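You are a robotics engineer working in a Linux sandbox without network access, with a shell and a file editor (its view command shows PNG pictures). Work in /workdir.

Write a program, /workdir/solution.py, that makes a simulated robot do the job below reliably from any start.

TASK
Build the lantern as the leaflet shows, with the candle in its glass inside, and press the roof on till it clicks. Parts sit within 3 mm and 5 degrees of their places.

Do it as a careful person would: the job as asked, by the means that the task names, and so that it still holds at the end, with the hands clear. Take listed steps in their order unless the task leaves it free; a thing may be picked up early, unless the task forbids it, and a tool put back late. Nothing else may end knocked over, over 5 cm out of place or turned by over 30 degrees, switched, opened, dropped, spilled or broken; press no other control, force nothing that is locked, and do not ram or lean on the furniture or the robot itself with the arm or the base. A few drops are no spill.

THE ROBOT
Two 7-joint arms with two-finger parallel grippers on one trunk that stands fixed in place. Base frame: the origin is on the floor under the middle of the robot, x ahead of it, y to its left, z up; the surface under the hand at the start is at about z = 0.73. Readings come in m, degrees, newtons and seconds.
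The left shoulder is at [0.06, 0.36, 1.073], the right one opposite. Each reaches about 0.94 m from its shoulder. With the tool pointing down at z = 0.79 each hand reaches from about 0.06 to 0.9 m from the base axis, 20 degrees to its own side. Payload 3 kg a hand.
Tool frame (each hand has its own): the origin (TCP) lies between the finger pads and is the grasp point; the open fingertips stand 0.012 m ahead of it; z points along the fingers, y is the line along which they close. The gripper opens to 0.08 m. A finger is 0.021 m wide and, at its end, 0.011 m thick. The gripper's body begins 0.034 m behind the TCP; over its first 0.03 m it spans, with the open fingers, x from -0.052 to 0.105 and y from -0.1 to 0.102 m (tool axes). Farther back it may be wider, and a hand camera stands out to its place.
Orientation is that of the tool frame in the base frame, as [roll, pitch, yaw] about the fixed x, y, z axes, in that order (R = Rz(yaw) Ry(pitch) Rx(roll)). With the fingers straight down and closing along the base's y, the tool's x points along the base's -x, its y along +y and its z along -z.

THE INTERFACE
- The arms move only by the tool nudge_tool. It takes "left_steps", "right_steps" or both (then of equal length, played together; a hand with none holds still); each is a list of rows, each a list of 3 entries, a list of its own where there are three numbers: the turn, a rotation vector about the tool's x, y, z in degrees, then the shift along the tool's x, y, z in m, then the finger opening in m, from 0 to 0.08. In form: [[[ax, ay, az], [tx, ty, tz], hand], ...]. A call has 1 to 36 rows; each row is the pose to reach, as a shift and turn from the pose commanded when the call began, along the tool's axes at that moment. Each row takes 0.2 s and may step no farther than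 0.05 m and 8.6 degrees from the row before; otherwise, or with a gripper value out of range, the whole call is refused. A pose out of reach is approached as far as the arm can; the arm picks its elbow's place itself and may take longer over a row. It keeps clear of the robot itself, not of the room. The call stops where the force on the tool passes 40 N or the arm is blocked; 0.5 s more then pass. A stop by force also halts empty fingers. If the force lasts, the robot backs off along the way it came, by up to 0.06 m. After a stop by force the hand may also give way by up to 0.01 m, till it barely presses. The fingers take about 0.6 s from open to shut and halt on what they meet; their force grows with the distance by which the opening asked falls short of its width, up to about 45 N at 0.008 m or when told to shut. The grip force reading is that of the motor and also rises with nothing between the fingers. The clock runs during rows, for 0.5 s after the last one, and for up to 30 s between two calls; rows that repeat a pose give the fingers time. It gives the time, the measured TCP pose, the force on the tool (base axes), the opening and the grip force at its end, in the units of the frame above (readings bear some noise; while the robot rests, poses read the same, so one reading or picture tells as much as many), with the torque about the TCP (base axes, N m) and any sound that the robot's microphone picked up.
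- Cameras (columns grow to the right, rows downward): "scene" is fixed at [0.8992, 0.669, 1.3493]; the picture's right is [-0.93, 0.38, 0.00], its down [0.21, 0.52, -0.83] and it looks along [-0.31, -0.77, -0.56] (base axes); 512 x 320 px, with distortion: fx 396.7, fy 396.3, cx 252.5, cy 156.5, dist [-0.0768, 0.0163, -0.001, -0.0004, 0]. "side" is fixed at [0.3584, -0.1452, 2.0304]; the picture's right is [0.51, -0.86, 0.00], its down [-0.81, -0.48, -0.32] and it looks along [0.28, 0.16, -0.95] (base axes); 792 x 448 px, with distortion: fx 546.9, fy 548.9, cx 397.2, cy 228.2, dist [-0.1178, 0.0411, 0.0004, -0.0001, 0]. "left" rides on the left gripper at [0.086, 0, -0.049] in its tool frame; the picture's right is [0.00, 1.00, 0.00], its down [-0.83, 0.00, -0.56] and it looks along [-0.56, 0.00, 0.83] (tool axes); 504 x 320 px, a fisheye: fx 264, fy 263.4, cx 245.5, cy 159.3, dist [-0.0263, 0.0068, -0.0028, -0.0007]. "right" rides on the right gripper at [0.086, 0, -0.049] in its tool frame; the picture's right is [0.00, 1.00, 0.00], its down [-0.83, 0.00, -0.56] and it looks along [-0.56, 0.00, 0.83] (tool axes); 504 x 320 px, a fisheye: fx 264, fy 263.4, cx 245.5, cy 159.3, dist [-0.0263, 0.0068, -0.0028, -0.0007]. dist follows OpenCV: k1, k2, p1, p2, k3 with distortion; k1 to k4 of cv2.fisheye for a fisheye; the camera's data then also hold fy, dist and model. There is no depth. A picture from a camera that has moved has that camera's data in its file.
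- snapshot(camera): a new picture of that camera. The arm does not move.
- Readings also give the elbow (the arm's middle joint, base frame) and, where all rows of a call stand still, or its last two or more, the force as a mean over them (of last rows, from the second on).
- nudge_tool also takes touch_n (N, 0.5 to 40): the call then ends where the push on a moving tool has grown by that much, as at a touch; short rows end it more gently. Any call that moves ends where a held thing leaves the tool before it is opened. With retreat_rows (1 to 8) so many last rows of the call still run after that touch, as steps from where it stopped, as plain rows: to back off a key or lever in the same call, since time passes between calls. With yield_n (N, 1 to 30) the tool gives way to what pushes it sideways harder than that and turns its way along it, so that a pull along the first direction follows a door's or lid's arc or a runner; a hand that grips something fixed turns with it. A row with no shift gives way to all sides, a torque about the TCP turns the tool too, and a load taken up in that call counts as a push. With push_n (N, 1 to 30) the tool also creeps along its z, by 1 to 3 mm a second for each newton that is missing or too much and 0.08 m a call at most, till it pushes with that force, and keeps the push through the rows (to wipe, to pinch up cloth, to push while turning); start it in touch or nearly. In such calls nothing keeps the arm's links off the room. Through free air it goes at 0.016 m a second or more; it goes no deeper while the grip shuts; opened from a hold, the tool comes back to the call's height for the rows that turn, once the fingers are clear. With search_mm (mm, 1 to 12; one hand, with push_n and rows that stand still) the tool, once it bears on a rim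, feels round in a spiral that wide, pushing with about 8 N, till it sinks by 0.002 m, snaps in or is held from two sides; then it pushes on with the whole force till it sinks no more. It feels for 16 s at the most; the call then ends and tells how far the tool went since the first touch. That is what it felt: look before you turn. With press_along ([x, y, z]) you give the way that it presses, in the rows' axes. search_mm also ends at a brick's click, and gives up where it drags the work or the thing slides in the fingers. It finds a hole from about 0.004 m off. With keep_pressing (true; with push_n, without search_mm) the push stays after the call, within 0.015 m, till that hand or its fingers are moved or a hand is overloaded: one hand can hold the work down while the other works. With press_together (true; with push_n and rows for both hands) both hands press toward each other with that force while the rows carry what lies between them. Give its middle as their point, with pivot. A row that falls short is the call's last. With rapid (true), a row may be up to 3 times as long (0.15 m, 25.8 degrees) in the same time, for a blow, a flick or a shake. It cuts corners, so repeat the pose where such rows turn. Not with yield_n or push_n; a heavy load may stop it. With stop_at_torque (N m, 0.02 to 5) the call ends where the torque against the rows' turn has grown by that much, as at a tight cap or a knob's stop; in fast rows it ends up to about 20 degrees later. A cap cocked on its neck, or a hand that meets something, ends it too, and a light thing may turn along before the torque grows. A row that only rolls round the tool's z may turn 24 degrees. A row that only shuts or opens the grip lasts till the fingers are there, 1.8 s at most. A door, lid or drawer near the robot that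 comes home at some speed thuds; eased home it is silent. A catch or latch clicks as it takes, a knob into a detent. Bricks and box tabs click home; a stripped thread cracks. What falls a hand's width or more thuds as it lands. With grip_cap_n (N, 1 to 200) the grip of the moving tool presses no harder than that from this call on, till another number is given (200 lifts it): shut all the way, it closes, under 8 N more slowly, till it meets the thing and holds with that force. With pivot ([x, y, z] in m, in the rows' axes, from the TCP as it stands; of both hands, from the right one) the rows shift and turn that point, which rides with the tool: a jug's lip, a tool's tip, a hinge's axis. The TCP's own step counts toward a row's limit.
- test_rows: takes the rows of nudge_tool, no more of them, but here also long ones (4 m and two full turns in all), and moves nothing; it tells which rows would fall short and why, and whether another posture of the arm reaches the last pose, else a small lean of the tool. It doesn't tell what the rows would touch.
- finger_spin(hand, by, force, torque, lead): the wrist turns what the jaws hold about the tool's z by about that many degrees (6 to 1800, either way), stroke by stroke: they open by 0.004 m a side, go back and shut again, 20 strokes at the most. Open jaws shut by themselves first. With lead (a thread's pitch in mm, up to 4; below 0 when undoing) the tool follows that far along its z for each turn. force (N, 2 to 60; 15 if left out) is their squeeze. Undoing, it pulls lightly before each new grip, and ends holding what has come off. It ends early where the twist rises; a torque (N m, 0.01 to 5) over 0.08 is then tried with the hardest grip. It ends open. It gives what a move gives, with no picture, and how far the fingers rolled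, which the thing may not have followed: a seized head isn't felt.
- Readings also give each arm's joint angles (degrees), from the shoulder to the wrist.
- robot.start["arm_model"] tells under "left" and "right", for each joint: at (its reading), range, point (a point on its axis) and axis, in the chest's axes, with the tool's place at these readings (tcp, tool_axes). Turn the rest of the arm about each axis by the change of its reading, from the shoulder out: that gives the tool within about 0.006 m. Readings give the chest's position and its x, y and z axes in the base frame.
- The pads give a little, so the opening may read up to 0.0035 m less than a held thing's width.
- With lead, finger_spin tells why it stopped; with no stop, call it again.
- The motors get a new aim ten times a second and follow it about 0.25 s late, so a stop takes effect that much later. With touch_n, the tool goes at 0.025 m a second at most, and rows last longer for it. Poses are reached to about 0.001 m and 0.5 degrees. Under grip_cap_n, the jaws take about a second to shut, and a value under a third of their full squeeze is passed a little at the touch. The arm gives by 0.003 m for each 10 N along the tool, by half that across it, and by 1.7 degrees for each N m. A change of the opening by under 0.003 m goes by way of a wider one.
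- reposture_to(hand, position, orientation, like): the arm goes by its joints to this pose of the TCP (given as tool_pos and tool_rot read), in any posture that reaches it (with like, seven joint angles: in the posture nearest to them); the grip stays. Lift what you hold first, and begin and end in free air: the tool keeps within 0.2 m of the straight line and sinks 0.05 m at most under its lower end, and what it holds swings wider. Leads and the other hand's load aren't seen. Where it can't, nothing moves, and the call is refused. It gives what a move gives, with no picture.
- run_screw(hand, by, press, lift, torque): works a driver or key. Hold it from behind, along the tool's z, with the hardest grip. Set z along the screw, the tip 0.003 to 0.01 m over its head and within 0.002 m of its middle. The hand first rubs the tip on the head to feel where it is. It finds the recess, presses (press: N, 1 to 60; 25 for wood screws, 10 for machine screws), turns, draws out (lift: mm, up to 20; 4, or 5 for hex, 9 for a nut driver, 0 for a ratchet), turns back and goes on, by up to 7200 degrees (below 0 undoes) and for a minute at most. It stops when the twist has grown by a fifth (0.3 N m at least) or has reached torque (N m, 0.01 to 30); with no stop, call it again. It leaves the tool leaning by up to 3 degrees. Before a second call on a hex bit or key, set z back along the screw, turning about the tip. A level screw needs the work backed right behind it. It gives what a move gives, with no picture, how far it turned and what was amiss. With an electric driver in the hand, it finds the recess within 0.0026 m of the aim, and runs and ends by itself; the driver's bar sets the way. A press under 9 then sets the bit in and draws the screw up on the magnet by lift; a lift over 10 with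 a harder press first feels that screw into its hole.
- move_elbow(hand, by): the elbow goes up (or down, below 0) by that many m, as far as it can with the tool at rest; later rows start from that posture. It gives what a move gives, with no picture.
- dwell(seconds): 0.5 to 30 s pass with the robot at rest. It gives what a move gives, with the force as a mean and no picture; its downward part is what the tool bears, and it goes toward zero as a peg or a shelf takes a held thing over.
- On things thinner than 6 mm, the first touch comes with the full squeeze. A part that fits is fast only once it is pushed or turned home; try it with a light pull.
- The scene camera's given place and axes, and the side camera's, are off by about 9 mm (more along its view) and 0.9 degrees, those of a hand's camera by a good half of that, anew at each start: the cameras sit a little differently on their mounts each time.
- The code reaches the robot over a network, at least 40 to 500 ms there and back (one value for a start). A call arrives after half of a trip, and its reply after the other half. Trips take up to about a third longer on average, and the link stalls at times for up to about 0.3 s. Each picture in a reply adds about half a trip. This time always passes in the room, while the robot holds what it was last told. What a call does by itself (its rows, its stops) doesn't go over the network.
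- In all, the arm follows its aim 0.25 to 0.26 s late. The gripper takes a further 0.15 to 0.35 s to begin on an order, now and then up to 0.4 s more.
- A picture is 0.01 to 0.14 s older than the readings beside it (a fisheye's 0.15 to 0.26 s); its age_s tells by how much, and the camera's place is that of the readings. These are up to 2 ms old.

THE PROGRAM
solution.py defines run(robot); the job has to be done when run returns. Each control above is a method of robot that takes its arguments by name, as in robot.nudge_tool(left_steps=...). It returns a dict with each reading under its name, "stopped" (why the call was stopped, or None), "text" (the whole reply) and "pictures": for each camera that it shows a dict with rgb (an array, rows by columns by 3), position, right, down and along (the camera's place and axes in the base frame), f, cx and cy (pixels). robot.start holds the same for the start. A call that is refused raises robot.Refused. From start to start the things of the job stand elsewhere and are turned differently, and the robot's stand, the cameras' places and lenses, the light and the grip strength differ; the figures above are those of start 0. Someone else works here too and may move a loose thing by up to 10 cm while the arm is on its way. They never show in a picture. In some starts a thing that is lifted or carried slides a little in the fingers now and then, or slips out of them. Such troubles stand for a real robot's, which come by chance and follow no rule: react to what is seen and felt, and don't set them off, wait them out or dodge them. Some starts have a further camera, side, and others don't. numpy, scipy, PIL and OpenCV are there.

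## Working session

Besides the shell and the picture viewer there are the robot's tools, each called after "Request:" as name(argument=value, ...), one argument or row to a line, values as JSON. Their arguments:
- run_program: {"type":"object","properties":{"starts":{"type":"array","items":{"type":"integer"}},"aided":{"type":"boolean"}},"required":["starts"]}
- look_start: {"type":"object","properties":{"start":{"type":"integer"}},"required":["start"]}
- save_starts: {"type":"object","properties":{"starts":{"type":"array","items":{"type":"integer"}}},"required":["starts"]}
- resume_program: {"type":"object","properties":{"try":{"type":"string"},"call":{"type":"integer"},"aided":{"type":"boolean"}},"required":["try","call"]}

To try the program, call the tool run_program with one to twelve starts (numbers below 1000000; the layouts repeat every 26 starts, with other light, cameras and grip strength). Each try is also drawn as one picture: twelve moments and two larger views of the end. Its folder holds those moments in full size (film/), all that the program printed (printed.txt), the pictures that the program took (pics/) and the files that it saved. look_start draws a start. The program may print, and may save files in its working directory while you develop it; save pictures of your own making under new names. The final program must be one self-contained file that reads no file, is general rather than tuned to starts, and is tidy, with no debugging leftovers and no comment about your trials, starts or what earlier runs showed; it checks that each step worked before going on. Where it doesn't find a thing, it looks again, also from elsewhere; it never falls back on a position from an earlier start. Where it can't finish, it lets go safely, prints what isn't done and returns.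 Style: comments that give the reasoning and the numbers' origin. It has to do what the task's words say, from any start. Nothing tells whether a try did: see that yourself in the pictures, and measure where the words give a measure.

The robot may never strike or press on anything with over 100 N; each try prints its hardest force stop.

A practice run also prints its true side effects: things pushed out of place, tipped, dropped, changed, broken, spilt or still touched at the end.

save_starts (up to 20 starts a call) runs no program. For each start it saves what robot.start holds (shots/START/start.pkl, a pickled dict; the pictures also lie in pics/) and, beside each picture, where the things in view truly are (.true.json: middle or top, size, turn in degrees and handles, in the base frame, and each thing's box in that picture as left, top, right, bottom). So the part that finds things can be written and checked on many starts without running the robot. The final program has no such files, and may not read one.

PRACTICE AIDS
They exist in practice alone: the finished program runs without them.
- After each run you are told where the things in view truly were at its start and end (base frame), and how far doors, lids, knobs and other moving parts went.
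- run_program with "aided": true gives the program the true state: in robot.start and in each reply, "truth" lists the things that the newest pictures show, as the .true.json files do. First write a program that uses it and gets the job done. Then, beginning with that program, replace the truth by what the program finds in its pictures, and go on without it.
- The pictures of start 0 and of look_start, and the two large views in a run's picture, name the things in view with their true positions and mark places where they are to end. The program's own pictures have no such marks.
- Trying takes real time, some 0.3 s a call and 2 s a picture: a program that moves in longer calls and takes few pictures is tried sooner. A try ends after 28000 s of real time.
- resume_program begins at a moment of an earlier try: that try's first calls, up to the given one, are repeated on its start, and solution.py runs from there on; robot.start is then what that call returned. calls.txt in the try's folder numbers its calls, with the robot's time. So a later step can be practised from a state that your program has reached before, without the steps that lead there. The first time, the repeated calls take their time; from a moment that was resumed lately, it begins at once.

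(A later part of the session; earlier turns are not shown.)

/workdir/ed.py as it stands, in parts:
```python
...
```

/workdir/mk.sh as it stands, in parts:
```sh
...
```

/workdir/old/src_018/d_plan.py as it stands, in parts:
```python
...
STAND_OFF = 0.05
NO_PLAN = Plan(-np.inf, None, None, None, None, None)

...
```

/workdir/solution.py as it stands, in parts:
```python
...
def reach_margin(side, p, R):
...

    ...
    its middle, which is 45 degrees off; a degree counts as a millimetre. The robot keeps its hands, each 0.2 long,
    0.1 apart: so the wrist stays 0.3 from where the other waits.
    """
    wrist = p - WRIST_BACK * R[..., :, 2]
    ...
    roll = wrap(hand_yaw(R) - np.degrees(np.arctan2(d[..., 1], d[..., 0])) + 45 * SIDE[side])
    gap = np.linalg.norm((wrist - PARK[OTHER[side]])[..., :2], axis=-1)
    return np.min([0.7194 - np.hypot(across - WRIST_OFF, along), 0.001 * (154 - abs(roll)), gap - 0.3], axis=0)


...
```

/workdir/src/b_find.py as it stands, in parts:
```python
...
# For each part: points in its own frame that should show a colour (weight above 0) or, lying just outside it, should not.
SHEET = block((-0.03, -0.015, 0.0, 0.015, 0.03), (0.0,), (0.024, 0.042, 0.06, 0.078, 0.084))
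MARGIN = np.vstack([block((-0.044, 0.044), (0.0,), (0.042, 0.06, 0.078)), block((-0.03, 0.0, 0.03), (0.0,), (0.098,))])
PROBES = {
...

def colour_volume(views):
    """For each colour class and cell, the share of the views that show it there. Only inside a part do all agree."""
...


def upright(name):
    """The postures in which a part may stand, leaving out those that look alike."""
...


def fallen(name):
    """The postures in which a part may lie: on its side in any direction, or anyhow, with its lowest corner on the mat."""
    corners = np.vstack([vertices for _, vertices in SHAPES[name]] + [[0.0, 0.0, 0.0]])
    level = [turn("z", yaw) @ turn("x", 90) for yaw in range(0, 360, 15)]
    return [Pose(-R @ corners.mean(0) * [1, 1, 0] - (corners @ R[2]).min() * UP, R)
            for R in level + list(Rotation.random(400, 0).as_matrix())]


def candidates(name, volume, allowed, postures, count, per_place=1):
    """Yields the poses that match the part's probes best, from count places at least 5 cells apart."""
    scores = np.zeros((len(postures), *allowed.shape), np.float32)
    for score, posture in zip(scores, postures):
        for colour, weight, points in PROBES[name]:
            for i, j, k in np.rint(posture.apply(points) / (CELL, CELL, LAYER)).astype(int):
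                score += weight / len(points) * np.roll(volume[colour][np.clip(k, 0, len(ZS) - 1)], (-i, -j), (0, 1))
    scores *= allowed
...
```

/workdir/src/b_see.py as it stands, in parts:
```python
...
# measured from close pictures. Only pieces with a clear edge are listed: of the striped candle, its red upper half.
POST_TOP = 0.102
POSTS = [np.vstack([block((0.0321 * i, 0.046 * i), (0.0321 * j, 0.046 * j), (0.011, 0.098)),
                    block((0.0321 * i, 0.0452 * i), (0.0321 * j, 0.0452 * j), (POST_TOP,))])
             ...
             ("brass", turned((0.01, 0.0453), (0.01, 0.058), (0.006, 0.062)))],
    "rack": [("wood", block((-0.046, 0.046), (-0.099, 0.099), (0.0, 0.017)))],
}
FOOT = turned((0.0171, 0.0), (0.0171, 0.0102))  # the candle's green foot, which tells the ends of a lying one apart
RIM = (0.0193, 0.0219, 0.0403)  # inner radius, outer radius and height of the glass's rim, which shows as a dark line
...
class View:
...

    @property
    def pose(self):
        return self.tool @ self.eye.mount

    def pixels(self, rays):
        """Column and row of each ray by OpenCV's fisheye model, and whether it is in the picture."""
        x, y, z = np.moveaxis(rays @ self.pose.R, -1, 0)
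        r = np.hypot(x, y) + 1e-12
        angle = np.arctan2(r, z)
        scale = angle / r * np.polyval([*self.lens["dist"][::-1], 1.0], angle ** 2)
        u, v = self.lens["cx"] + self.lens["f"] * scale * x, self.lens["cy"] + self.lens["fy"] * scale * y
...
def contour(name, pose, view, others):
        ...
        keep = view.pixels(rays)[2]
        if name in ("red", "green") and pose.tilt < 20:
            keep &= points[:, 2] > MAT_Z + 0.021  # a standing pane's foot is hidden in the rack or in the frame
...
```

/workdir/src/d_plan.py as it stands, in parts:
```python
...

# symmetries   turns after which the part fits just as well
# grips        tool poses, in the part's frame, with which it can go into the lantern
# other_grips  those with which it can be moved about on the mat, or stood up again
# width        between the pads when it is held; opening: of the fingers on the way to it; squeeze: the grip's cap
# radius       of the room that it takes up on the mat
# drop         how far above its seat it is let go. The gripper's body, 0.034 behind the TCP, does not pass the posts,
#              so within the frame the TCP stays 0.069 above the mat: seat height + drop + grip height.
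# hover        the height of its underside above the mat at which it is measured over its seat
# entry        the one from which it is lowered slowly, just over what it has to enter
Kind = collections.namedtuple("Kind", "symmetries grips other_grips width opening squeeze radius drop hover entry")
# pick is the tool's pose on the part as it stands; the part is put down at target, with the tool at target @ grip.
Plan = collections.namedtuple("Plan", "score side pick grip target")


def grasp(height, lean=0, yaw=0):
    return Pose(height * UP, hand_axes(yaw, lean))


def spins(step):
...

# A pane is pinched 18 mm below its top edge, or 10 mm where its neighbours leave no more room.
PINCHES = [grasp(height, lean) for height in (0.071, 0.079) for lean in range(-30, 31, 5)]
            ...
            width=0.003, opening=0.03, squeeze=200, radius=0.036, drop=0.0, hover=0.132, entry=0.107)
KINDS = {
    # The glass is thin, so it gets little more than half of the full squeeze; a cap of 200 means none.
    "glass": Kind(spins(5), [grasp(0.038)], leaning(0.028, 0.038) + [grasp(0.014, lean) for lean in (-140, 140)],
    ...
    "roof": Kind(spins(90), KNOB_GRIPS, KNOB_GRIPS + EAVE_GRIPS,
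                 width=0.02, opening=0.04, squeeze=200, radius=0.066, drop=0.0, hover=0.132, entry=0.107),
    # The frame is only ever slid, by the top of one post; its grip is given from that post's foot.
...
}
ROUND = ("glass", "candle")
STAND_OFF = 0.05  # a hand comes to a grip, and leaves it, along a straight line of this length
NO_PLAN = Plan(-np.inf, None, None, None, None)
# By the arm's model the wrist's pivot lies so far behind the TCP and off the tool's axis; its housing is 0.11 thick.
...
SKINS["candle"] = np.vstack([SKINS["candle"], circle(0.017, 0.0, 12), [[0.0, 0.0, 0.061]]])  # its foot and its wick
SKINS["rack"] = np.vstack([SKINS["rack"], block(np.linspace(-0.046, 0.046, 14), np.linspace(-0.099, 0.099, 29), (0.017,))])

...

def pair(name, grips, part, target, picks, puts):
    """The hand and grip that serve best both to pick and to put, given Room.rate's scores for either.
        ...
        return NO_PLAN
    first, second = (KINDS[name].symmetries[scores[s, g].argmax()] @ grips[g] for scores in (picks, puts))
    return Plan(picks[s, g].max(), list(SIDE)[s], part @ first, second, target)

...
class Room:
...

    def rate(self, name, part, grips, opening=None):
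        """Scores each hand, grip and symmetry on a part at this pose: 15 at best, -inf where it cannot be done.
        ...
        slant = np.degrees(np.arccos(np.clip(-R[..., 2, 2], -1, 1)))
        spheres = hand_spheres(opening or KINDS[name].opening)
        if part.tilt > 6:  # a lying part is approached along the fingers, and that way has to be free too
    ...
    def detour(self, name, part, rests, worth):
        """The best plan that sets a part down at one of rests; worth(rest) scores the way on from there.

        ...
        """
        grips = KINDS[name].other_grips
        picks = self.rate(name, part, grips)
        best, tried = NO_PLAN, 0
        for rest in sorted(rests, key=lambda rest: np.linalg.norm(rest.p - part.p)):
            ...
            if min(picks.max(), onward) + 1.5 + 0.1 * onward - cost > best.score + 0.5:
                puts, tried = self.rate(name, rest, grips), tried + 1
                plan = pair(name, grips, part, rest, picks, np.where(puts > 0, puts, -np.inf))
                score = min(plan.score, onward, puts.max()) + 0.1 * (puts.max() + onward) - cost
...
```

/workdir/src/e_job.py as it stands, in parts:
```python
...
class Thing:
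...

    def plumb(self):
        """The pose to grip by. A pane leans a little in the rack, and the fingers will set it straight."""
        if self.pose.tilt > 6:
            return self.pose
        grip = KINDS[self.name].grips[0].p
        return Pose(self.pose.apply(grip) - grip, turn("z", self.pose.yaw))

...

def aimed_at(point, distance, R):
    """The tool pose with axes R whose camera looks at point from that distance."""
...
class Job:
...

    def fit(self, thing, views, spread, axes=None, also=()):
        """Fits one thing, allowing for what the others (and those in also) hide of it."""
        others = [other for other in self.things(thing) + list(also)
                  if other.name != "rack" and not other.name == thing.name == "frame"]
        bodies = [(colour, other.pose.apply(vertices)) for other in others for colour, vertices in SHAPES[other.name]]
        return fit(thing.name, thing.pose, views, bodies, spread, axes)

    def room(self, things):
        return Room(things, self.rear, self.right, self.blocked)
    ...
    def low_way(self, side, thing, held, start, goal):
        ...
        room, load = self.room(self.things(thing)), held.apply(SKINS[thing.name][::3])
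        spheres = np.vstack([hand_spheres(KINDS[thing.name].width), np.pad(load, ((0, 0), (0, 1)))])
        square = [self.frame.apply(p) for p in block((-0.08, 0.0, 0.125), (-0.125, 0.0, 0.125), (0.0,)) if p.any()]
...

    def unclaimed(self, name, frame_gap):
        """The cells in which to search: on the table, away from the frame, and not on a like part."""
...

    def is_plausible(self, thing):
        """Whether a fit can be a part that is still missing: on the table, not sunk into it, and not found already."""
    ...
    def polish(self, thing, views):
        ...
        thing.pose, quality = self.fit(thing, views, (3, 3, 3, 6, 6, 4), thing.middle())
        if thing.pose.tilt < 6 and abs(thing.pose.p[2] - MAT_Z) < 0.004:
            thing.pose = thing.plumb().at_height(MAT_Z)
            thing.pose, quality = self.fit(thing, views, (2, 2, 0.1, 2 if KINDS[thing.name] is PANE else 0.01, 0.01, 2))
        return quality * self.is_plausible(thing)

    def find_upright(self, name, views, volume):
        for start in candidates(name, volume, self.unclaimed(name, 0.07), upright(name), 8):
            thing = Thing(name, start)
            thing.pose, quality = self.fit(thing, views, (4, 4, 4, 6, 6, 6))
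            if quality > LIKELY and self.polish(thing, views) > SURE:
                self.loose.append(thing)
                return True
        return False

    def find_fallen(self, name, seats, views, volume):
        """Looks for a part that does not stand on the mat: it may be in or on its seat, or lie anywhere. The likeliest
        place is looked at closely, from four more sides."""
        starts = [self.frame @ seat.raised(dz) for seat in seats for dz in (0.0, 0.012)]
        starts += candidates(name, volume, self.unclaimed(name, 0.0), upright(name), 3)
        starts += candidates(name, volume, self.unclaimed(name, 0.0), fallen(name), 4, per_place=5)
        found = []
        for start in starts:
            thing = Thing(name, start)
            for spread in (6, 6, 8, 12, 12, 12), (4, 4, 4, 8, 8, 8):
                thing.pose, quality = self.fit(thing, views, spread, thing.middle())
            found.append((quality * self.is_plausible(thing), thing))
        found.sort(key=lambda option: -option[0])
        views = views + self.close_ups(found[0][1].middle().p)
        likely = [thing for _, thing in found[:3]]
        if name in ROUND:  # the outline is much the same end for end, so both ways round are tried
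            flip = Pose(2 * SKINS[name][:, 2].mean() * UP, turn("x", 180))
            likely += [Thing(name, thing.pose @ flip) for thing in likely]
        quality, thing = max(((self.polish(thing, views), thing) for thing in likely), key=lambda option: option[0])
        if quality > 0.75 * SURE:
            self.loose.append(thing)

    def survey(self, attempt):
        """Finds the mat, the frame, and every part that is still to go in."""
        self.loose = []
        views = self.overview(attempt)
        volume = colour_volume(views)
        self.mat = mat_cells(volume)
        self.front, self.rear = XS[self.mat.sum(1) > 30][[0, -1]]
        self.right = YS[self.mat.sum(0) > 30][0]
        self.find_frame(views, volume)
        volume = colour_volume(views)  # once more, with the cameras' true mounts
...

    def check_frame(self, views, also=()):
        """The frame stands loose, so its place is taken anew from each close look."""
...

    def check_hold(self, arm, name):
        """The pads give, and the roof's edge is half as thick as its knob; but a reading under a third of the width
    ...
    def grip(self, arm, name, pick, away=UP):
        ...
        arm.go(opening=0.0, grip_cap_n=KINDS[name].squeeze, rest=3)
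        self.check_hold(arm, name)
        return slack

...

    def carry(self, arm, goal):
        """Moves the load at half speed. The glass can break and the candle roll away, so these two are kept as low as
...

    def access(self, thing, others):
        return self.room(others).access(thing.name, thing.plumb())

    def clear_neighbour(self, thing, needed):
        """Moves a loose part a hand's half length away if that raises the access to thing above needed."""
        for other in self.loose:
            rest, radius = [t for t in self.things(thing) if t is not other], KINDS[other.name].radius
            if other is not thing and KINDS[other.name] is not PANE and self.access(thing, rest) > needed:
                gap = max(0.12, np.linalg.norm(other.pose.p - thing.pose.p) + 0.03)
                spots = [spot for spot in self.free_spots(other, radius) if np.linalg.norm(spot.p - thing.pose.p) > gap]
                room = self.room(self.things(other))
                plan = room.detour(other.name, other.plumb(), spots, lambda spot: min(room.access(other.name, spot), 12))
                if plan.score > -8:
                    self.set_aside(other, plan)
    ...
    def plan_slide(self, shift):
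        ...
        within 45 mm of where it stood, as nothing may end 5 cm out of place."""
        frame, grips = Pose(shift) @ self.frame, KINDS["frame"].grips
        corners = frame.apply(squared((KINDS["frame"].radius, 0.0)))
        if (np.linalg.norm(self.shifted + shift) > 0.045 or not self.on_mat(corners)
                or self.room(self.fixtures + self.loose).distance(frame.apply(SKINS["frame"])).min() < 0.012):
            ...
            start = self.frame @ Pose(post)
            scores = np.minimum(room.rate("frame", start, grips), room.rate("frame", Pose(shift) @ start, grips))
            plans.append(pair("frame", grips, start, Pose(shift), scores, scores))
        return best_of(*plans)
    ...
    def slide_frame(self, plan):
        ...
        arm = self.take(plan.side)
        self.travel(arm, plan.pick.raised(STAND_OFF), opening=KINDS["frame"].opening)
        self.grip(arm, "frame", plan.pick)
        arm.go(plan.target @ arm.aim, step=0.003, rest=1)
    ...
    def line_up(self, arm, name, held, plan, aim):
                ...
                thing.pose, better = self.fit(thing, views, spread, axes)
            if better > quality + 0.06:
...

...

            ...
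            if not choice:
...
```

Request:
resume_program(
  try="035_start109",
  call=300,
  aided=true,
)

```text
start 109: the program ran to its end; ended at 501 s after 54 calls; force stops 0; side effects: none; picture: runs/036_start109/film.png
truly, at the start (base frame, m): amber votive glass middle [0.637, -0.32, 0.759], turned 177.0 degrees; striped votive candle middle [0.845, -0.25, 0.77], turned -1.0 degrees; lantern pane middle [0.715, 0.267, 0.783], turned 0.0 degrees; lantern pane middle [0.715, 0.167, 0.783], turned 0.0 degrees; lantern pane middle [0.715, 0.217, 0.783], turned 0.0 degrees; lantern pane middle [0.715, 0.117, 0.783], turned 0.0 degrees; lantern roof middle [0.823, 0.003, 0.77], turned 96.0 degrees; lantern frame middle [0.68, -0.02, 0.79], turned -90.0 degrees; lantern board middle [0.735, -0.02, 0.743], turned -90.0 degrees
truly, at the end (base frame, m): amber votive glass middle [0.68, -0.019, 0.771], turned 173.0 degrees; striped votive candle middle [0.68, -0.019, 0.787], turned -1.0 degrees; lantern pane middle [0.72, -0.018, 0.795], turned -89.0 degrees; lantern pane middle [0.715, 0.167, 0.783], turned 0.0 degrees; lantern pane middle [0.713, 0.274, 0.758], turned -1.0 degrees; lantern pane middle [0.715, 0.117, 0.783], turned 0.0 degrees; lantern roof middle [0.823, 0.003, 0.77], turned 96.0 degrees; lantern board middle [0.735, -0.02, 0.743], turned -90.0 degrees; lantern frame middle [0.681, -0.019, 0.79], turned -89.0 degrees; lantern leaflet middle [1.032, -0.034, 0.863], turned -90.0 degrees
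[{'name': 'lantern pane', 'centre': [0.72, -0.018, 0.795], 'size': [0.071, 0.003, 0.089], 'yaw': -89.0, 'tilt': 0, 'foot_top_z': [0.751, 0.84]}, {'name': 'lantern pane', 'centre': [0.715, 0.167, 0.783], 'size': [0.071, 0.003, 0.089], 'yaw': 0.0, 'tilt': 2, 'foot_top_z': [0.739, 0.828]}, {'name': 'lantern pane', 'centre': [0.713, 0.275, 0.758], 'size': [0.071, 0.003, 0.089], 'yaw': -1.0, 'tilt': 90, 'foot_top_z': [0.757, 0.76]}, {'name': 'lantern pane', 'centre': [0.715, 0.117, 0.783], 'size': [0.071, 0.003, 0.089], 'yaw': 0.0, 'tilt': 2, 'foot_top_z': [0.739, 0.828]}]
    [([0.713, 0.275, 0.758], -1.0, 90)] 0.08
-45 touch True [0.7 0.1 0.9]
    [([0.713, 0.275, 0.758], -1.0, 90)] 0.08
w 0.0694
    [([0.714, 0.276, 0.758], -1.0, 90)] 0.0694
    [([0.714, 0.275, 0.778], -1.0, 90)] 0.0694
    [([0.714, 0.275, 0.758], -1.0, 90)] 0.0799
    [([0.714, 0.275, 0.758], -1.0, 90)] 0.0799
-30 touch True [0.2 0.1 1. ]
    [([0.714, 0.275, 0.758], -1.0, 90)] 0.0799
w 0.0698
    [([0.714, 0.275, 0.759], -1.0, 90)] 0.0698
    [([0.715, 0.275, 0.778], -1.0, 90)] 0.0698
    [([0.714, 0.275, 0.758], -1.0, 90)] 0.08
    [([0.714, 0.275, 0.758], -1.0, 90)] 0.08
0 touch True [0.8 0.  0.7]
    [([0.714, 0.275, 0.758], -1.0, 90)] 0.08
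w 0.0699
    [([0.714, 0.275, 0.759], -1.0, 90)] 0.0699
    [([0.713, 0.275, 0.778], -1.0, 90)] 0.0699
    [([0.713, 0.274, 0.758], -1.0, 90)] 0.08
```

```bash
cd /workdir && python - <<'EOF'
from ed import *
# ---- planner
between(P,'# symmetries   turns','def grasp(','''# symmetries   turns after which the part fits just as well
# grips        tool poses, in the part's frame, with which it can go into the lantern
# other_grips  those with which it can be moved about on the mat, or stood up again
# width        between the pads when it is held; opening: of the fingers on the way to it; squeeze: the grip's cap
# radius       of the room that it takes up on the mat
# drop         how far above its seat it is let go. The gripper's body, 0.034 behind the TCP, does not pass the posts,
#              so within the frame the TCP stays 0.069 above the mat: seat height + drop + grip height.
# hover        the height of its underside above the mat at which it is measured over its seat
# entry        the one from which it is lowered slowly, just over what it has to enter
# play         how it may sit off in the fingers: in mm along, and degrees about, the level line in the pads' plane, the
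#              closing line and the vertical. Flat pads on a flat or straight side leave little but sliding down.
Kind = collections.namedtuple("Kind", "symmetries grips other_grips width opening squeeze radius drop hover entry play",
                              defaults=[(0.5, 0.4, 5, 0.3, 0.7, 0.3)])
# pick is the tool's pose on the part as it stands; the part is put down at target, with the tool at target @ grip.
Plan = collections.namedtuple("Plan", "score side kind pick grip target")


''')
sub(P,'''# A pane is pinched 18 mm below''','''def span(height, lean):
    """A grip across a pane's width, with the fingertips' corners still 2 mm short of its face."""
    R = hand_axes(90, lean)
    return Pose([0.0, -np.sign(lean) * (0.0035 + abs(R[1]) @ [0.0105, 0.0, 0.012]), height], R)


# A pane is pinched 18 mm below''')
sub(P,'''KINDS = {
''','''# Of a toppled pane only the edges may be free. A hand that takes it leaning halfway over turns it upright by leaning
# the other way. Its fingers then come down on the posts, so the pane slides the last stretch of its grooves by itself.
TOPPLED_PANE = Kind(PANE.symmetries, [span(0.082, lean) for lean in (-55, -45, 45, 55)],
                    [span(height, lean) for height in (0.05, 0.066, 0.082) for lean in range(45, 136, 15)],
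                    width=0.071, opening=0.08, squeeze=200, radius=0.057, drop=0.034, hover=0.132, entry=0.107,
                    play=(2, 0.5, 5, 1, 4, 2))
KINDS = {
''')
sub(P,'''radius=0.066, drop=0.0, hover=0.132, entry=0.107),''','''radius=0.066, drop=0.0, hover=0.132, entry=0.107,
                 play=(0.5, 0.4, 5, 0.3, 3, 3)),''')
sub(P,'Plan(-np.inf, None, None, None, None)','Plan(-np.inf, None, None, None, None, None)')
sub(P,'def pair(name, grips','def pair(kind, grips')
sub(P,'(KINDS[name].symmetries[scores[s, g].argmax()]','(kind.symmetries[scores[s, g].argmax()]')
sub(P,'list(SIDE)[s], part @ first','list(SIDE)[s], kind, part @ first')
sub(P,'def rate(self, name, part','def rate(self, kind, part')
sub(P,'for symmetry in KINDS[name].symmetries]','for symmetry in kind.symmetries]')
sub(P,'hand_spheres(opening or KINDS[name].opening)','hand_spheres(opening or kind.opening)')
between(P,'    def access(self','        """The best plan that sets a part down','''    def access(self, kind, part):
        return self.rate(kind, part, kind.other_grips).max()

    def direct(self, kind, part, seat):
        """The best plan that takes a part straight to its seat, where the fingers need 4 mm a side to let go."""
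        target = seat.raised(kind.drop)
        puts = self.rate(kind, target, kind.grips, kind.width + 0.008)
        return pair(kind, kind.grips, part, target, self.rate(kind, part, kind.grips), puts)

    def detour(self, kind, part, rests, worth):
''')
sub(P,'''        grips = KINDS[name].other_grips
        picks = self.rate(name, part, grips)
''','''        grips = kind.other_grips
        picks = self.rate(kind, part, grips)
''')
sub(P,'self.rate(name, rest, grips), tried + 1','self.rate(kind, rest, grips), tried + 1')
sub(P,'plan = pair(name, grips, part, rest','plan = pair(kind, grips, part, rest')

# ---- job
sub(J,'''    def plumb(self):
''','''    @property
    def toppled(self):
        return self.pose.tilt > 6

    @property
    def kind(self):
        return TOPPLED_PANE if self.name in PANES and self.toppled else KINDS[self.name]

    def plumb(self):
''')
sub(J,'''        if self.pose.tilt > 6:
            return self.pose
        grip = KINDS[self.name].grips[0].p
''','''        if self.toppled:
            return self.pose
        grip = self.kind.grips[0].p
''')
sub(P,'ROUND = ("glass", "candle")\n','')
sub(S,'''FOOT = turned(''','''ROUND, PANES = ("glass", "candle"), ("red", "green")
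FOOT = turned(''')
sub(S,'if name in ("red", "green") and pose.tilt < 20','if name in PANES and pose.tilt < 20')
sub(J,'hand_spheres(KINDS[thing.name].width)','hand_spheres(thing.kind.width)')
sub(J,'if thing.pose.tilt < 6 and abs(','if not thing.toppled and abs(')
sub(J,'2 if KINDS[thing.name] is PANE else 0.01','2 if thing.name in PANES else 0.01')
between(J,'    def check_hold(','    def carry(','''    def check_hold(self, arm, kind):
        """The pads give, and the roof's edge is half as thick as its knob; but a reading under a third of the width
        means that the part is gone, or hangs by no more than a wick."""
        if not kind.width / 3 < arm.width < kind.width + 0.004:
            raise Setback("the part is not firmly in the %s hand" % arm.side)

    def grip(self, arm, kind, pick, away=UP):
        """Comes in from away and shuts the fingers at pick. Gives by how much they missed it, in the pads' plane."""
        above = Pose(0.026 * away) @ pick
        arm.go(Pose(STAND_OFF * away) @ pick, above, step=0.02, touch_n=8)
        arm.settle(above)
        self.blocked.append(pick)  # till it has proved good
        if not arm.go(Pose(arm.aim.p + pick.p - above.p, arm.aim.R), step=0.006, rest=1, touch_n=6):
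            arm.settle(pick)
        elif np.linalg.norm(arm.pose.p - pick.p) > 0.003:
            raise Setback("the %s hand met something on its way to a part" % arm.side)
        if kind is TOPPLED_PANE:  # on past its 3 mm edges, or till the fingertips touch what it lies on
            arm.go(Pose(-0.012 * away) @ arm.aim, step=0.002, rest=1, touch_n=3)
        slack = arm.pose.local(pick.p) * [1, 0, 1]
        arm.go(opening=0.0, grip_cap_n=kind.squeeze, rest=3)
        self.check_hold(arm, kind)
        self.blocked.pop()
        return slack

    def fetch(self, thing, plan):
        """Looks once more from just above the part, as it may have been moved, then grips it and lifts it clear of
        the rack's height. Gives the arm and the part's pose in its tool frame."""
        arm, planned = self.take(plan.side), thing.plumb()
        away, aside, spread = way_up(plan.pick), 0.0, (3, 3, 0.1, 0.01, 0.01, 3)
        if plan.kind is PANE:  # from straight above, the camera would see only its edge
            aside, spread = 0.03 * plan.pick.R[:, 1], (0.3, 3, 0.1, 1, 0.01, 0.3)
        if thing.toppled:
            away, spread = -plan.pick.R[:, 2], (2, 2, 0.5, 0.5, 0.5, 2)
        self.travel(arm, Pose(STAND_OFF * away + aside) @ plan.pick, opening=plan.kind.opening)
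        arm.raise_elbow()
        pose, quality = self.fit(thing, [arm.look()], spread, thing.middle() if thing.toppled else None)
        # Seen at a glancing angle a glossy face loses its colour, so here even less of the outline will do.
        if quality < LIKELY / 2 or np.linalg.norm(pose.p - thing.pose.p) > 0.004:
            raise Setback("the %s is no longer where it was" % LABELS[thing.name])
        thing.pose = pose
        pick = thing.plumb() @ planned.inverse() @ plan.pick
        slack = self.grip(arm, plan.kind, pick, away)
        self.loose.remove(thing)
        held = Pose(slack) @ plan.grip.inverse()
        arm.load = thing, held, pick
        arm.go(Pose(0.022 * way_up(arm.aim)) @ arm.aim, step=0.008)
        self.check_hold(arm, plan.kind)
        return arm, held

''')
sub(J,'return self.room(others).access(thing.name, thing.plumb())','return self.room(others).access(thing.kind, thing.plumb())')
between(J,'        for other in self.loose:\n            rest, radius','                if plan.score > -8','''        for other in self.loose:
            rest, kind = [t for t in self.things(thing) if t is not other], other.kind
            if other is not thing and other.name not in PANES and self.access(thing, rest) > needed:
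                gap = max(0.12, np.linalg.norm(other.pose.p - thing.pose.p) + 0.03)
                spots = [spot for spot in self.free_spots(other, kind.radius) if np.linalg.norm(spot.p - thing.pose.p) > gap]
                room = self.room(self.things(other))
                plan = room.detour(kind, other.plumb(), spots, lambda spot: min(room.access(kind, spot), 12))
''')
sub(J,'''        frame, grips = Pose(shift) @ self.frame, KINDS["frame"].grips
        corners = frame.apply(squared((KINDS["frame"].radius, 0.0)))
''','''        frame, kind = Pose(shift) @ self.frame, KINDS["frame"]
        corners = frame.apply(squared((kind.radius, 0.0)))
''')
sub(J,'''np.minimum(room.rate("frame", start, grips), room.rate("frame", Pose(shift) @ start, grips))
            plans.append(pair("frame", grips, start''','''np.minimum(room.rate(kind, start, kind.grips), room.rate(kind, Pose(shift) @ start, kind.grips))
            plans.append(pair(kind, kind.grips, start''')
sub(J,'''opening=KINDS["frame"].opening)
        self.grip(arm, "frame", plan.pick)''','''opening=plan.kind.opening)
        self.grip(arm, plan.kind, plan.pick)''')
between(J,'        self.check_hold(arm, name)\n        # The pads fix','            if better > quality','''        self.check_hold(arm, plan.kind)
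        across = unit(np.cross(arm.pose.R[:, 1], UP))
        axes = Pose(arm.pose.p, np.column_stack([across, np.cross(UP, across), UP]))
        thing = Thing(name, arm.pose @ held)
        pose, quality = self.fit(thing, views, plan.kind.play, axes)
        # A freer fit allows for a larger slip, and is believed only if it is clearly better. The glass gets none: held
        # by its rim it cannot slide far, and its clear foot, which hardly shows against the black plate, would mislead.
        if name != "glass":
            for spread in (3, 0.5, 8, 0.4, 6), (1.5, 0.5, 2, 0.4, 2):
                thing.pose, better = self.fit(thing, views, spread + plan.kind.play[5:], axes)
''')
sub(J,'name, kind = thing.name, KINDS[thing.name]\n        aim','name, kind = thing.name, plan.kind\n        aim')
between(J,'    def best_detour(','    def add_part(','''    def best_direct(self, thing, seat):
        """The best plan that takes a part straight in. A toppled pane may still offer the usual grip."""
        room = self.room(self.things(thing))
        kinds = (PANE, TOPPLED_PANE) if thing.kind is TOPPLED_PANE else (thing.kind,)
        return best_of(*(room.direct(kind, thing.plumb(), self.frame @ seat) for kind in kinds))

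    def best_detour(self, thing, seat):
        """The best plan to put a part somewhere else on the mat, from where it can go straight in."""
        kind, room = thing.kind, self.room(self.things(thing))
        spots = self.free_spots(thing, kind.radius)

        def onward(rest):
            return room.direct(kind, rest, self.frame @ seat).score

        def laid(posture, places, step):
            return [place @ spin @ posture for place in places[::7] for spin in spins(step)]

        if kind is TOPPLED_PANE:
            return room.detour(kind, thing.pose, laid(Pose([0.0, 0.0445, 0.0015], turn("x", 90)), spots, 40), onward)
        plan = room.detour(kind, thing.plumb(), spots, onward)
        if thing.pose.tilt < 45 or plan.score >= 0:
            return plan
        if thing.name in ROUND:
            # Standing it up takes a slanting hand. With no room for that, it is first laid down in the open.
            rests = laid(Pose([-0.03, 0.0, kind.radius], turn("y", 90)), self.free_spots(thing, 0.05), 90)
            slanting = [grasp(0.037, lean) for lean in (-60, 60)]
            return best_of(plan, room.detour(kind, thing.pose, rests, lambda rest: room.rate(kind, rest, slanting).max()))
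        # No hand turns far enough to set an overturned roof down flat. So it is stood on one edge at 50 degrees, where
        # its middle is well over on the underside's side of that edge, and it tips that way as the fingers open.
        hinge = Pose([-0.05, 0.0, 0.0], turn("y", -50)) @ Pose([0.05, 0.0, 0.0])
        rests = laid(hinge, spots, 45)
        return best_of(plan, room.detour(kind, thing.pose, rests, lambda rest: onward(rest @ hinge.inverse())))

''')
sub(J,'if KINDS[name] is PANE and self.shifted.any()','if name in PANES and self.shifted.any()')
sub(J,'''            if not choice:
''','''            if len(choice) < [part for part, _ in STEPS[len(self.built):]].count(name):
''')
between(J,'            thing, direct = max(','                plan = best_of(direct, self.best_detour','''            # A toppled pane goes first, since it may lean on the other one or lie in its way.
            thing, direct = max(((thing, self.best_direct(thing, seat)) for thing in choice),
                                key=lambda option: (option[0].toppled, option[1].score))
            plan = direct
            if plan.score < 8 and thing.kind is not PANE:  # under about 5 mm of clearance; a pane cannot stand alone
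''')

# ---- searching
between(F,'def colour_volume(','def upright(','''def colour_volume(views, known=()):
    """For each colour class and cell, the share of the views that show it there. Only inside a part do all agree.
    Pixels on the known pieces, or within 2 of them, have no say."""
    sums = np.zeros((len(ZS), len(XS), len(YS), len(CLASSES) + 1), np.float32)
    cells = np.dstack([*np.meshgrid(XS, YS, indexing="ij"), np.zeros(sums.shape[1:3])])
    for view in views:
        taken = np.zeros(view.classes.shape[:2], np.uint8)
        for _, vertices in known:
            u, v, seen = view.pixels(vertices - view.pose.p)
            if seen.any():
                cv2.fillConvexPoly(taken, cv2.convexHull(np.column_stack([u, v]).round().astype(np.int32)), 1)
        classes = view.classes & (cv2.dilate(taken, np.ones((5, 5))) == 0)[..., None]
        for layer, z in zip(sums, ZS):
            u, v, seen = view.pixels(cells + z * UP - view.pose.p)
            layer[seen] += classes[np.rint(v[seen]).astype(int), np.rint(u[seen]).astype(int)]
    return dict(zip(CLASSES, np.moveaxis(sums[..., :-1] / (sums[..., -1:] + 0.5), -1, 0).copy()))


''')
between(F,'def fallen(','def candidates(','''def fallen(name):
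    """The postures in which a part may lie: on its side in any direction, or anyhow, with its lowest corner on the mat.
    A pane may also lean at any angle, have come down on the rack, or lie flat on top of the posts."""
    corners = np.vstack([vertices for _, vertices in SHAPES[name]] + [[0.0, 0.0, 0.0]])
    level = [turn("z", yaw) @ turn("x", 90) for yaw in range(0, 360, 15)]
    anyhow = list(Rotation.random(400, 0).as_matrix())
    ways = [(R, 0.0) for R in level + anyhow]
    if name in PANES:  # its four like postures make up for fewer random ones
        propped = [turn("z", yaw) @ turn("x", tilt) for yaw in range(0, 360, 15) for tilt in range(15, 90, 15)]
        ways = list(itertools.product(level[:12] + propped + anyhow[:200], (0.0, RACK_TOP)))
        ways += [(R, POST_TOP) for R in level[:12]]
    return [Pose(-R @ corners.mean(0) * [1, 1, 0] + (z - (corners @ R[2]).min()) * UP, R) for R, z in ways]


''')
sub(S,'POST_TOP = 0.102\n','POST_TOP, RACK_TOP = 0.102, 0.017\n')
sub(S,'(-0.099, 0.099), (0.0, 0.017)))]','(-0.099, 0.099), (0.0, RACK_TOP)))]')
sub(P,'''SKINS["rack"] = np.vstack([SKINS["rack"], block(np.linspace(-0.046, 0.046, 14), np.linspace(-0.099, 0.099, 29), (0.017,))])''',
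 '''SKINS["rack"] = np.vstack([SKINS["rack"], block(np.arange(-6, 7) * 0.007, np.arange(-14, 15) * 0.007, (RACK_TOP,))])''')
sub(F,'''(0.0,), (0.024, 0.042, 0.06, 0.078, 0.084))
MARGIN = np.vstack([block((-0.044, 0.044), (0.0,), (0.042, 0.06, 0.078)), block((-0.03, 0.0, 0.03), (0.0,), (0.098,))])''',
'''(0.0,), (0.006, 0.024, 0.042, 0.06, 0.078, 0.084))
MARGIN = np.vstack([block((-0.044, 0.044), (0.0,), (0.024, 0.042, 0.06, 0.078)),
                    block((-0.03, 0.0, 0.03), (0.0,), (-0.009, 0.098))])''')
between(J,'    def fit(self, thing','    def room(','''    def fit(self, thing, views, spread, axes=None, also=()):
        """Fits one thing, allowing for what the others (and those in also) hide of it."""
        others = [other for other in self.things(thing) + list(also) if not other.name == thing.name == "frame"]
        return fit(thing.name, thing.pose, views, pieces_of(others), spread, axes)

''')
sub(J,'''def aimed_at(''','''def pieces_of(things):
    """The convex pieces that may hide a part. The rack is too low to count."""
    return [(colour, thing.pose.apply(vertices)) for thing in things if thing.name != "rack"
            for colour, vertices in SHAPES[thing.name]]


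def aimed_at(''')
between(J,'    def unclaimed(','    def is_plausible','')
between(J,'    def find_upright(','    def check_frame(','''    def find_upright(self, name, views, volume):
        """Looks for a part that stands on the mat, away from the frame and from a like part that is found already."""
        allowed = self.on_table(XS[:, None] + 0 * YS)
        for other in self.things():
            gap = 0.07 if other.name == "frame" else 0.02 * (other.name == name)
            allowed &= np.hypot(XS[:, None] - other.pose.p[0], YS - other.pose.p[1]) >= gap
        for start in candidates(name, volume, allowed, upright(name), 8):
            thing = Thing(name, start)
            thing.pose, quality = self.fit(thing, views, (4, 4, 4, 6, 6, 6))
            if quality > LIKELY and self.polish(thing, views) > SURE:
                self.loose.append(thing)
                return True
        return False

    def guesses(self, name, seats, views):
        """Rough fits, the best first, of a part that may be in or on its seat, or stand or lie anywhere."""
        volume, allowed = colour_volume(views, pieces_of(self.things())), self.on_table(XS[:, None] + 0 * YS)
        starts = [self.frame @ seat.raised(dz) for seat in seats for dz in (0.0, 0.012)]
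        starts += candidates(name, volume, allowed, upright(name), 3)
        starts += candidates(name, volume, allowed, fallen(name), 4, per_place=5)
        found = []
        for start in starts:
            thing = Thing(name, start)
            for spread in (6, 6, 8, 12, 12, 12), (4, 4, 4, 8, 8, 8):
                thing.pose, quality = self.fit(thing, views, spread, thing.middle())
            if name in PANES and thing.pose.tilt > 90:
                thing.pose = thing.pose @ PANE.symmetries[-1]
            found.append((quality * self.is_plausible(thing), thing))
        return [thing for _, thing in sorted(found, key=lambda option: -option[0])]

    def find_fallen(self, name, seats, views):
        """Looks at the likeliest place closely, from four more sides, and searches again with these pictures too."""
        first = self.guesses(name, seats, views)[0]
        views = views + self.close_ups(first.middle().p)
        likely = [first] + self.guesses(name, seats, views)[:3]
        if name in ROUND:  # the outline is much the same end for end, so both ways round are tried
            flip = Pose(2 * SKINS[name][:, 2].mean() * UP, turn("x", 180))
            likely += [Thing(name, thing.pose @ flip) for thing in likely]
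        quality, thing = max(((self.polish(thing, views), thing) for thing in likely), key=lambda option: option[0])
        if quality > 0.75 * SURE:
            self.loose.append(thing)

    def survey(self, attempt):
        """Finds the mat, the frame, and every part that is still to go in."""
        self.loose = []
        views = self.overview(attempt)
        volume = colour_volume(views)
        self.mat = mat_cells(volume)
        self.front, self.rear = XS[self.mat.sum(1) > 30][[0, -1]]
        self.right = YS[self.mat.sum(0) > 30][0]
        self.find_frame(views, volume)
        volume = colour_volume(views)  # once more, with the cameras' true mounts
        to_do = STEPS[len(self.built):]
        for name in [name for name, _ in to_do if not self.find_upright(name, views, volume)]:
            self.find_fallen(name, [seat for part, seat in to_do[:1] if part == name], views)
        panes = [thing.pose for thing in self.loose if thing.kind is PANE]
        if len(panes) == 4 and not self.fixtures:  # the rack is fixed to the mat, and the four panes mark its middle
            middle = np.mean([pane.p for pane in panes], 0)
            self.fixtures = [Thing("rack", Pose(middle, turn("z", wrap(panes[0].yaw, 180))))]

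''')
EOF
./mk.sh final; python lint.py; grep -n "KINDS\[" src/*.py | cut -c1-170; cat src/z_drop.py
```

```text
1419 solution.py
unused {'__init__', '__matmul__', '_'}
candidates {'score'}
[(1195, 125)] 'nd its roof has clicked on.")\n'
src/e_job.py:29:        return TOPPLED_PANE if self.name in PANES and self.toppled else KINDS[self.name]
src/e_job.py:413:        frame, kind = Pose(shift) @ self.frame, KINDS["frame"]
src/e_job.py:502:        offsets = [(self.frame @ seat).inverse() @ pose @ symmetry for symmetry in KINDS[name].symmetries]

_DROP = dict(at=None, rng=None, todo=[])
_nudge1 = _Spy.nudge_tool
def _nudge(s, **k):
    if _DROP['rng'] is None: _DROP['rng'] = np.random.default_rng(int(s.start['pictures']['scene']['rgb'].sum()) + _SEED)
    if _DROP['at'] is None: return _nudge1(s, **k)
    key = 'left_steps' if 'left_steps' in k else 'right_steps'; rows = k[key]; n = max(1, int(len(rows) * _DROP['at']) - 2); _DROP['at'] = None
    rows = [[a, b, c if i < n else 0.07] for i, (a, b, c) in enumerate(rows)][:n + 5]
    r = dict(_nudge1(s, **{key: rows})); print('  DROP', _STATE['n'], n)
    r['stopped'] = 'x'; r['text'] += ' the held thing left the tool'; return r
_Spy.nudge_tool = _nudge
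_carry1 = Job.carry
def _carry(self, arm, goal):
    name = arm.load[0].name
    if name in _DROP['todo']: _DROP['todo'].remove(name); _DROP['at'] = _DROP['rng'].uniform(*_RANGE)
    return _carry1(self, arm, goal)
Job.carry = _carry
```

```bash
cd /workdir && python - <<'EOF'
from ed import *
sub(J,'''                spots = [spot for spot in self.free_spots(other, kind.radius) if np.linalg.norm(spot.p - thing.pose.p) > gap]
''','''                spots = [s for s in self.free_spots(other, kind.radius) if np.linalg.norm(s.p - thing.pose.p) > gap]
''')
EOF
cat > src/z_drop.py <<'EOF'

_DROP = dict(at=None, rng=None, done=set())
_nudge1 = _Spy.nudge_tool
def _nudge(s, **k):
    if _DROP['rng'] is None: _DROP['rng'] = np.random.default_rng(int(s.start['pictures']['scene']['rgb'].sum()) + _SEED)
    if _DROP['at'] is None: return _nudge1(s, **k)
    key = 'left_steps' if 'left_steps' in k else 'right_steps'; rows = k[key]; n = _DROP['at']
    if n >= len(rows): _DROP['at'] -= len(rows); return _nudge1(s, **k)
    _DROP['at'] = None; w = _STATE['job'].arms[key[:-6]].width
    rows = [[a, b, c if i < n else min(w + 0.01, 0.08)] for i, (a, b, c) in enumerate(rows)][:n + 4]; rows += [rows[-1]] * 4
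    r = dict(_nudge1(s, **{key: rows[:36]})); print('  DROP', _STATE['n'], n)
    r['stopped'] = 'x'; r['text'] += ' the held thing left the tool'; return r
_Spy.nudge_tool = _nudge
_carry1 = Job.carry
def _carry(self, arm, goal):
    k = len(self.built)
    if arm.load[0].name in _NAMES and k not in _DROP['done']: _DROP['done'].add(k); _DROP['at'] = int(_DROP['rng'].integers(*_RANGE))
    try: return _carry1(self, arm, goal)
    finally:
        if _DROP['at'] is not None: _DROP['at'] = None; print('  no drop')
Job.carry = _carry
class _Stop(BaseException): pass
_add3 = Job.add_part
def _a3(self, name, seat):
    if len(self.built) == _UPTO: print('enough'); raise _Stop
    for t in self.loose:
        if t.toppled: print('  fallen', t.name, _ps(t.middle()), round(t.pose.tilt), 'normal z', round(abs(t.pose.R[2, 1]), 2))
    return _add3(self, name, seat)
Job.add_part = _a3
_run3 = run
def run(robot):
    try: _run3(robot)
    except _Stop: pass
EOF
sed -i 's/if name in (.set_aside., .slide_frame.): print/if name in ("set_aside", "slide_frame") or name == "insert" and a[0].toppled: print/' src/z_dbg.py
cat > t21.py <<'EOF'
exec(open('off.py').read()+open('src/c_arm.py').read()+open('src/e_job.py').read())
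class Mock(Job):
    def __init__(s,F,nb):
        s.frame=F; s.shifted=np.zeros(3); s.built=STEPS[:2+nb]; s.blocked=[]; s.rear=F.p[0]+.21; s.right=F.p[1]-.35
        X,Y=XS[:,None]-F.p[0],YS-F.p[1]
        s.mat=((abs(X-.055)<.155)&(abs(Y)<.35)).astype(np.uint8); s.fixtures=[Thing('rack',F@Pose([.035,.212,0]))]
        s.loose=[Thing('roof',F@Pose([.14,-.15,0]))]+[Thing('red' if k>1 else 'green',Pose(F.p+[.035,.137+.05*k,0])) for k in range(3-nb)]
def d(P): return f"{P.side[0]}{P.score:.1f} {'span' if P.kind is TOPPLED_PANE else 'pinch'} y{hand_yaw(P.pick.R):.0f} l{180-P.pick.tilt:.0f} put y{hand_yaw(P.target.R@P.grip.R):.0f} l{180-(P.target@P.grip).tilt:.0f}" if P.side else 'NONE'
for F in ([.68,-.07],[.68,.08],[.73,.03],[.78,.08]):
  F=Pose([*F,MAT_Z])
  for nb in range(4):
    y=.137+.05*(3-nb)
    C={'lean35':Pose([.035,y,.012],turn('x',35)),'flat+':Pose([.035,y+.005,.0185],turn('x',-90)),'flat-':Pose([.035,y+.043,.0185],turn('x',90)),'matfront':Pose([-.06,.2,.0015],turn('x',90)),'matback':Pose([.13,.2,.0015],turn('z',30)@turn('x',90)),'posts':Pose([-.0445,0,.1035],turn('z',90)@turn('x',90))}
    if nb==3: del C['lean35']
    o=[]
    for k,q in C.items():
        m=Mock(F,nb); name,seat=STEPS[2+nb]; th=Thing(name,F@q); m.loose.append(th); t=time.time()
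        P=m.best_direct(th,seat); s=f"{k}: {d(P)}"
        if P.score<8:
            Q=m.best_detour(th,seat)
            if Q.score>P.score: s+=f" DETOUR {d(Q)} {(Q.target.p-F.p)[:2].round(2)}"
        if P.side:
            g=P.target@P.grip; s+=f" c{m.room(m.things(th)).clearance(P.side,g.p[None],g.R[None],hand_spheres(.079))[0]*1e3:.0f}"
        o.append(s+f" {time.time()-t:.0f}s")
    print(F.p[:2],nb,'\n   '+'\n   '.join(o),flush=True)
EOF
python t21.py
```

```text
[ 0.68 -0.07] 0 
   lean35: l9.4 span y-90 l10 put y-0 l45 c15 0s
   flat+: l9.3 span y90 l45 put y-0 l45 c15 0s
   flat-: l10.6 span y-90 l35 put y180 l55 c15 0s
   matfront: NONE 0s
   matback: NONE 0s
   posts: r6.7 span y-0 l35 put y180 l55 DETOUR r6.8 span y-0 l0 put y-10 l0 [-0.07 -0.17] c15 1s
[ 0.68 -0.07] 1 
   lean35: NONE 1s
   flat+: NONE 1s
   flat-: NONE 1s
   matfront: NONE 0s
   matback: NONE 0s
   posts: r6.7 span y-0 l35 put y180 l55 DETOUR r6.8 span y-0 l0 put y-10 l0 [-0.07 -0.17] c15 1s
[ 0.68 -0.07] 2 
   lean35: l9.4 span y-90 l10 put y-90 l45 c14 0s
   flat+: l4.2 span y90 l35 put y-90 l55 c14 1s
   flat-: l3.7 span y90 l35 put y-90 l55 c14 1s
   matfront: NONE 0s
   matback: NONE 0s
   posts: r6.7 span y-0 l35 put y90 l55 DETOUR r6.8 span y-0 l0 put y-10 l0 [-0.07 -0.17] c14 1s
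[ 0.68 -0.07] 3 
   flat+: l3.8 span y90 l35 put y-90 l55 c15 1s
   flat-: l3.6 span y90 l35 put y-90 l55 c15 1s
   matfront: NONE 0s
   matback: NONE 1s
   posts: r6.7 span y-0 l35 put y-90 l55 c12 1s
[0.68 0.08] 0 
   lean35: l9.4 span y-90 l10 put y-0 l45 c15 0s
   flat+: l10.6 span y90 l35 put y-0 l55 c15 0s
   flat-: l10.6 span y90 l35 put y-0 l55 c15 0s
   matfront: NONE 0s
   matback: NONE 0s
   posts: l6.7 span y-0 l35 put y180 l55 c15 1s
[0.68 0.08] 1 
   lean35: l9.4 span y-90 l10 put y-0 l45 c16 0s
   flat+: l10.6 span y90 l35 put y-0 l55 c15 0s
   flat-: l5.6 span y90 l35 put y-0 l55 c15 1s
   matfront: NONE 0s
   matback: NONE 0s
   posts: l6.7 span y-0 l35 put y180 l55 c15 1s
[0.68 0.08] 2 
   lean35: l9.4 span y-90 l10 put y-90 l45 c14 0s
   flat+: l5.5 span y90 l35 put y-90 l55 c14 1s
   flat-: l5.0 span y90 l35 put y-90 l55 c14 1s
   matfront: NONE 0s
   matback: NONE 0s
   posts: l6.7 span y-0 l35 put y90 l55 c14 1s
[0.68 0.08] 3 
   flat+: l5.6 span y-90 l35 put y-90 l55 c12 1s
   flat-: l4.9 span y90 l35 put y-90 l55 c15 2s
   matfront: NONE 0s
   matback: NONE DETOUR l5.4 span y-60 l15 put y-50 l15 [-0.02 -0.16] 1s
   posts: l6.7 span y-0 l35 put y-90 l55 c12 1s
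[0.73 0.03] 0 
   lean35: l9.4 span y-90 l10 put y-0 l45 c15 0s
   flat+: l10.6 span y90 l35 put y-0 l55 c15 0s
   flat-: l10.4 span y90 l35 put y-0 l55 c15 0s
   matfront: NONE 0s
   matback: NONE 0s
   posts: l6.7 span y-0 l35 put y180 l55 c15 1s
[0.73 0.03] 1 
   lean35: l9.4 span y-90 l10 put y-0 l45 c16 0s
   flat+: l10.4 span y90 l35 put y-0 l55 c15 0s
   flat-: l5.1 span y90 l35 put y-0 l55 c15 1s
   matfront: NONE 0s
   matback: NONE 0s
   posts: l6.7 span y-0 l35 put y180 l55 c15 1s
[0.73 0.03] 2 
   lean35: l9.4 span y-90 l10 put y-90 l45 c14 0s
   flat+: l5.0 span y90 l35 put y-90 l55 c14 1s
   flat-: l4.6 span y90 l35 put y-90 l55 c14 1s
   matfront: NONE 0s
   matback: NONE 0s
   posts: r6.7 span y-0 l35 put y-90 l55 c15 1s
[0.73 0.03] 3 
   flat+: l5.6 span y-90 l35 put y90 l55 c15 1s
   flat-: l4.5 span y90 l35 put y-90 l55 c15 1s
   matfront: NONE 0s
   matback: NONE 0s
   posts: l6.7 span y-0 l35 put y90 l55 c15 1s
[0.78 0.08] 0 
   lean35: l9.4 span y-90 l10 put y-0 l45 c15 0s
   flat+: l8.9 span y90 l35 put y-0 l55 c15 0s
   flat-: l10.1 span y90 l35 put y-0 l55 c15 0s
   matfront: NONE 0s
   matback: NONE 0s
   posts: l6.7 span y-0 l35 put y180 l55 c15 1s
[0.78 0.08] 1 
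   lean35: l9.4 span y-90 l10 put y-0 l45 c16 0s
   flat+: l10.1 span y90 l35 put y-0 l55 c15 0s
   flat-: l5.5 span y90 l35 put y-0 l55 c15 1s
   matfront: NONE 0s
   matback: NONE 0s
   posts: l6.7 span y-0 l35 put y180 l55 c15 1s
[0.78 0.08] 2 
   lean35: l9.4 span y-90 l10 put y-90 l45 c14 0s
   flat+: l5.4 span y90 l35 put y-90 l55 c14 1s
   flat-: l5.0 span y90 l35 put y-90 l55 c14 1s
   matfront: NONE 0s
   matback: NONE 0s
   posts: l6.7 span y-0 l35 put y90 l55 c14 1s
[0.78 0.08] 3 
   flat+: l5.0 span y90 l35 put y-90 l55 c15 1s
   flat-: l4.9 span y90 l35 put y-90 l55 c15 1s
   matfront: NONE 0s
   matback: NONE 0s
   posts: l6.7 span y-0 l35 put y90 l55 c15 1s
```

```bash
cd /workdir && python - <<'EOF'
from ed import *
sub(P,'''    0.1 apart: so the wrist stays 0.3 from where the other waits.
''','''    0.1 apart: so the wrist stays 0.3 from where the other waits, or up to 0.03 less if it leans out alone.
''')
sub(P,'''    gap = np.linalg.norm((wrist - PARK[OTHER[side]])[..., :2], axis=-1)
''','''    gap = np.linalg.norm((wrist - PARK[OTHER[side]])[..., :2], axis=-1) + 0.03 * np.hypot(R[..., 0, 2], R[..., 1, 2])
''')
sub(P,'drop=0.034','drop=0.03')
EOF
python t21.py | head -14; ./mk.sh; cat src/z_drop.py >> solution.py; cat >> solution.py <<'EOF'
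_SEED, _RANGE, _NAMES, _UPTO = 1, (4, 16), PANES, 4
STEPS = STEPS[2:6] + STEPS[:2] + STEPS[6:]
EOF
```

```text
[ 0.68 -0.07] 0 
   lean35: l9.4 span y-90 l10 put y-0 l45 c12 0s
   flat+: l9.3 span y90 l45 put y-0 l45 c12 0s
   flat-: l10.6 span y-90 l35 put y180 l55 c11 0s
   matfront: NONE 0s
   matback: NONE 0s
   posts: r6.7 span y-0 l35 put y180 l55 DETOUR r6.8 span y-0 l0 put y-10 l0 [-0.07 -0.17] c11 1s
[ 0.68 -0.07] 1 
   lean35: l9.4 span y-90 l10 put y-0 l45 c13 0s
   flat+: l10.6 span y-90 l35 put y180 l55 c12 0s
   flat-: l5.7 span y-90 l35 put y180 l55 c12 1s
   matfront: NONE 0s
   matback: NONE 0s
   posts: r6.7 span y-0 l35 put y180 l55 DETOUR r6.8 span y-0 l0 put y-10 l0 [-0.07 -0.17] c12 1s
1485 solution.py
Traceback (most recent call last):
  File "/workdir/t21.py", line 25, in <module>
    print(F.p[:2],nb,'\n   '+'\n   '.join(o),flush=True)
    ~~~~~^^^^^^^^^^^^^^^^^^^^^^^^^^^^^^^^^^^^^^^^^^^^^^^
BrokenPipeError: [Errno 32] Broken pipe
Exception ignored on flushing sys.stdout:
BrokenPipeError: [Errno 32] Broken pipe
```

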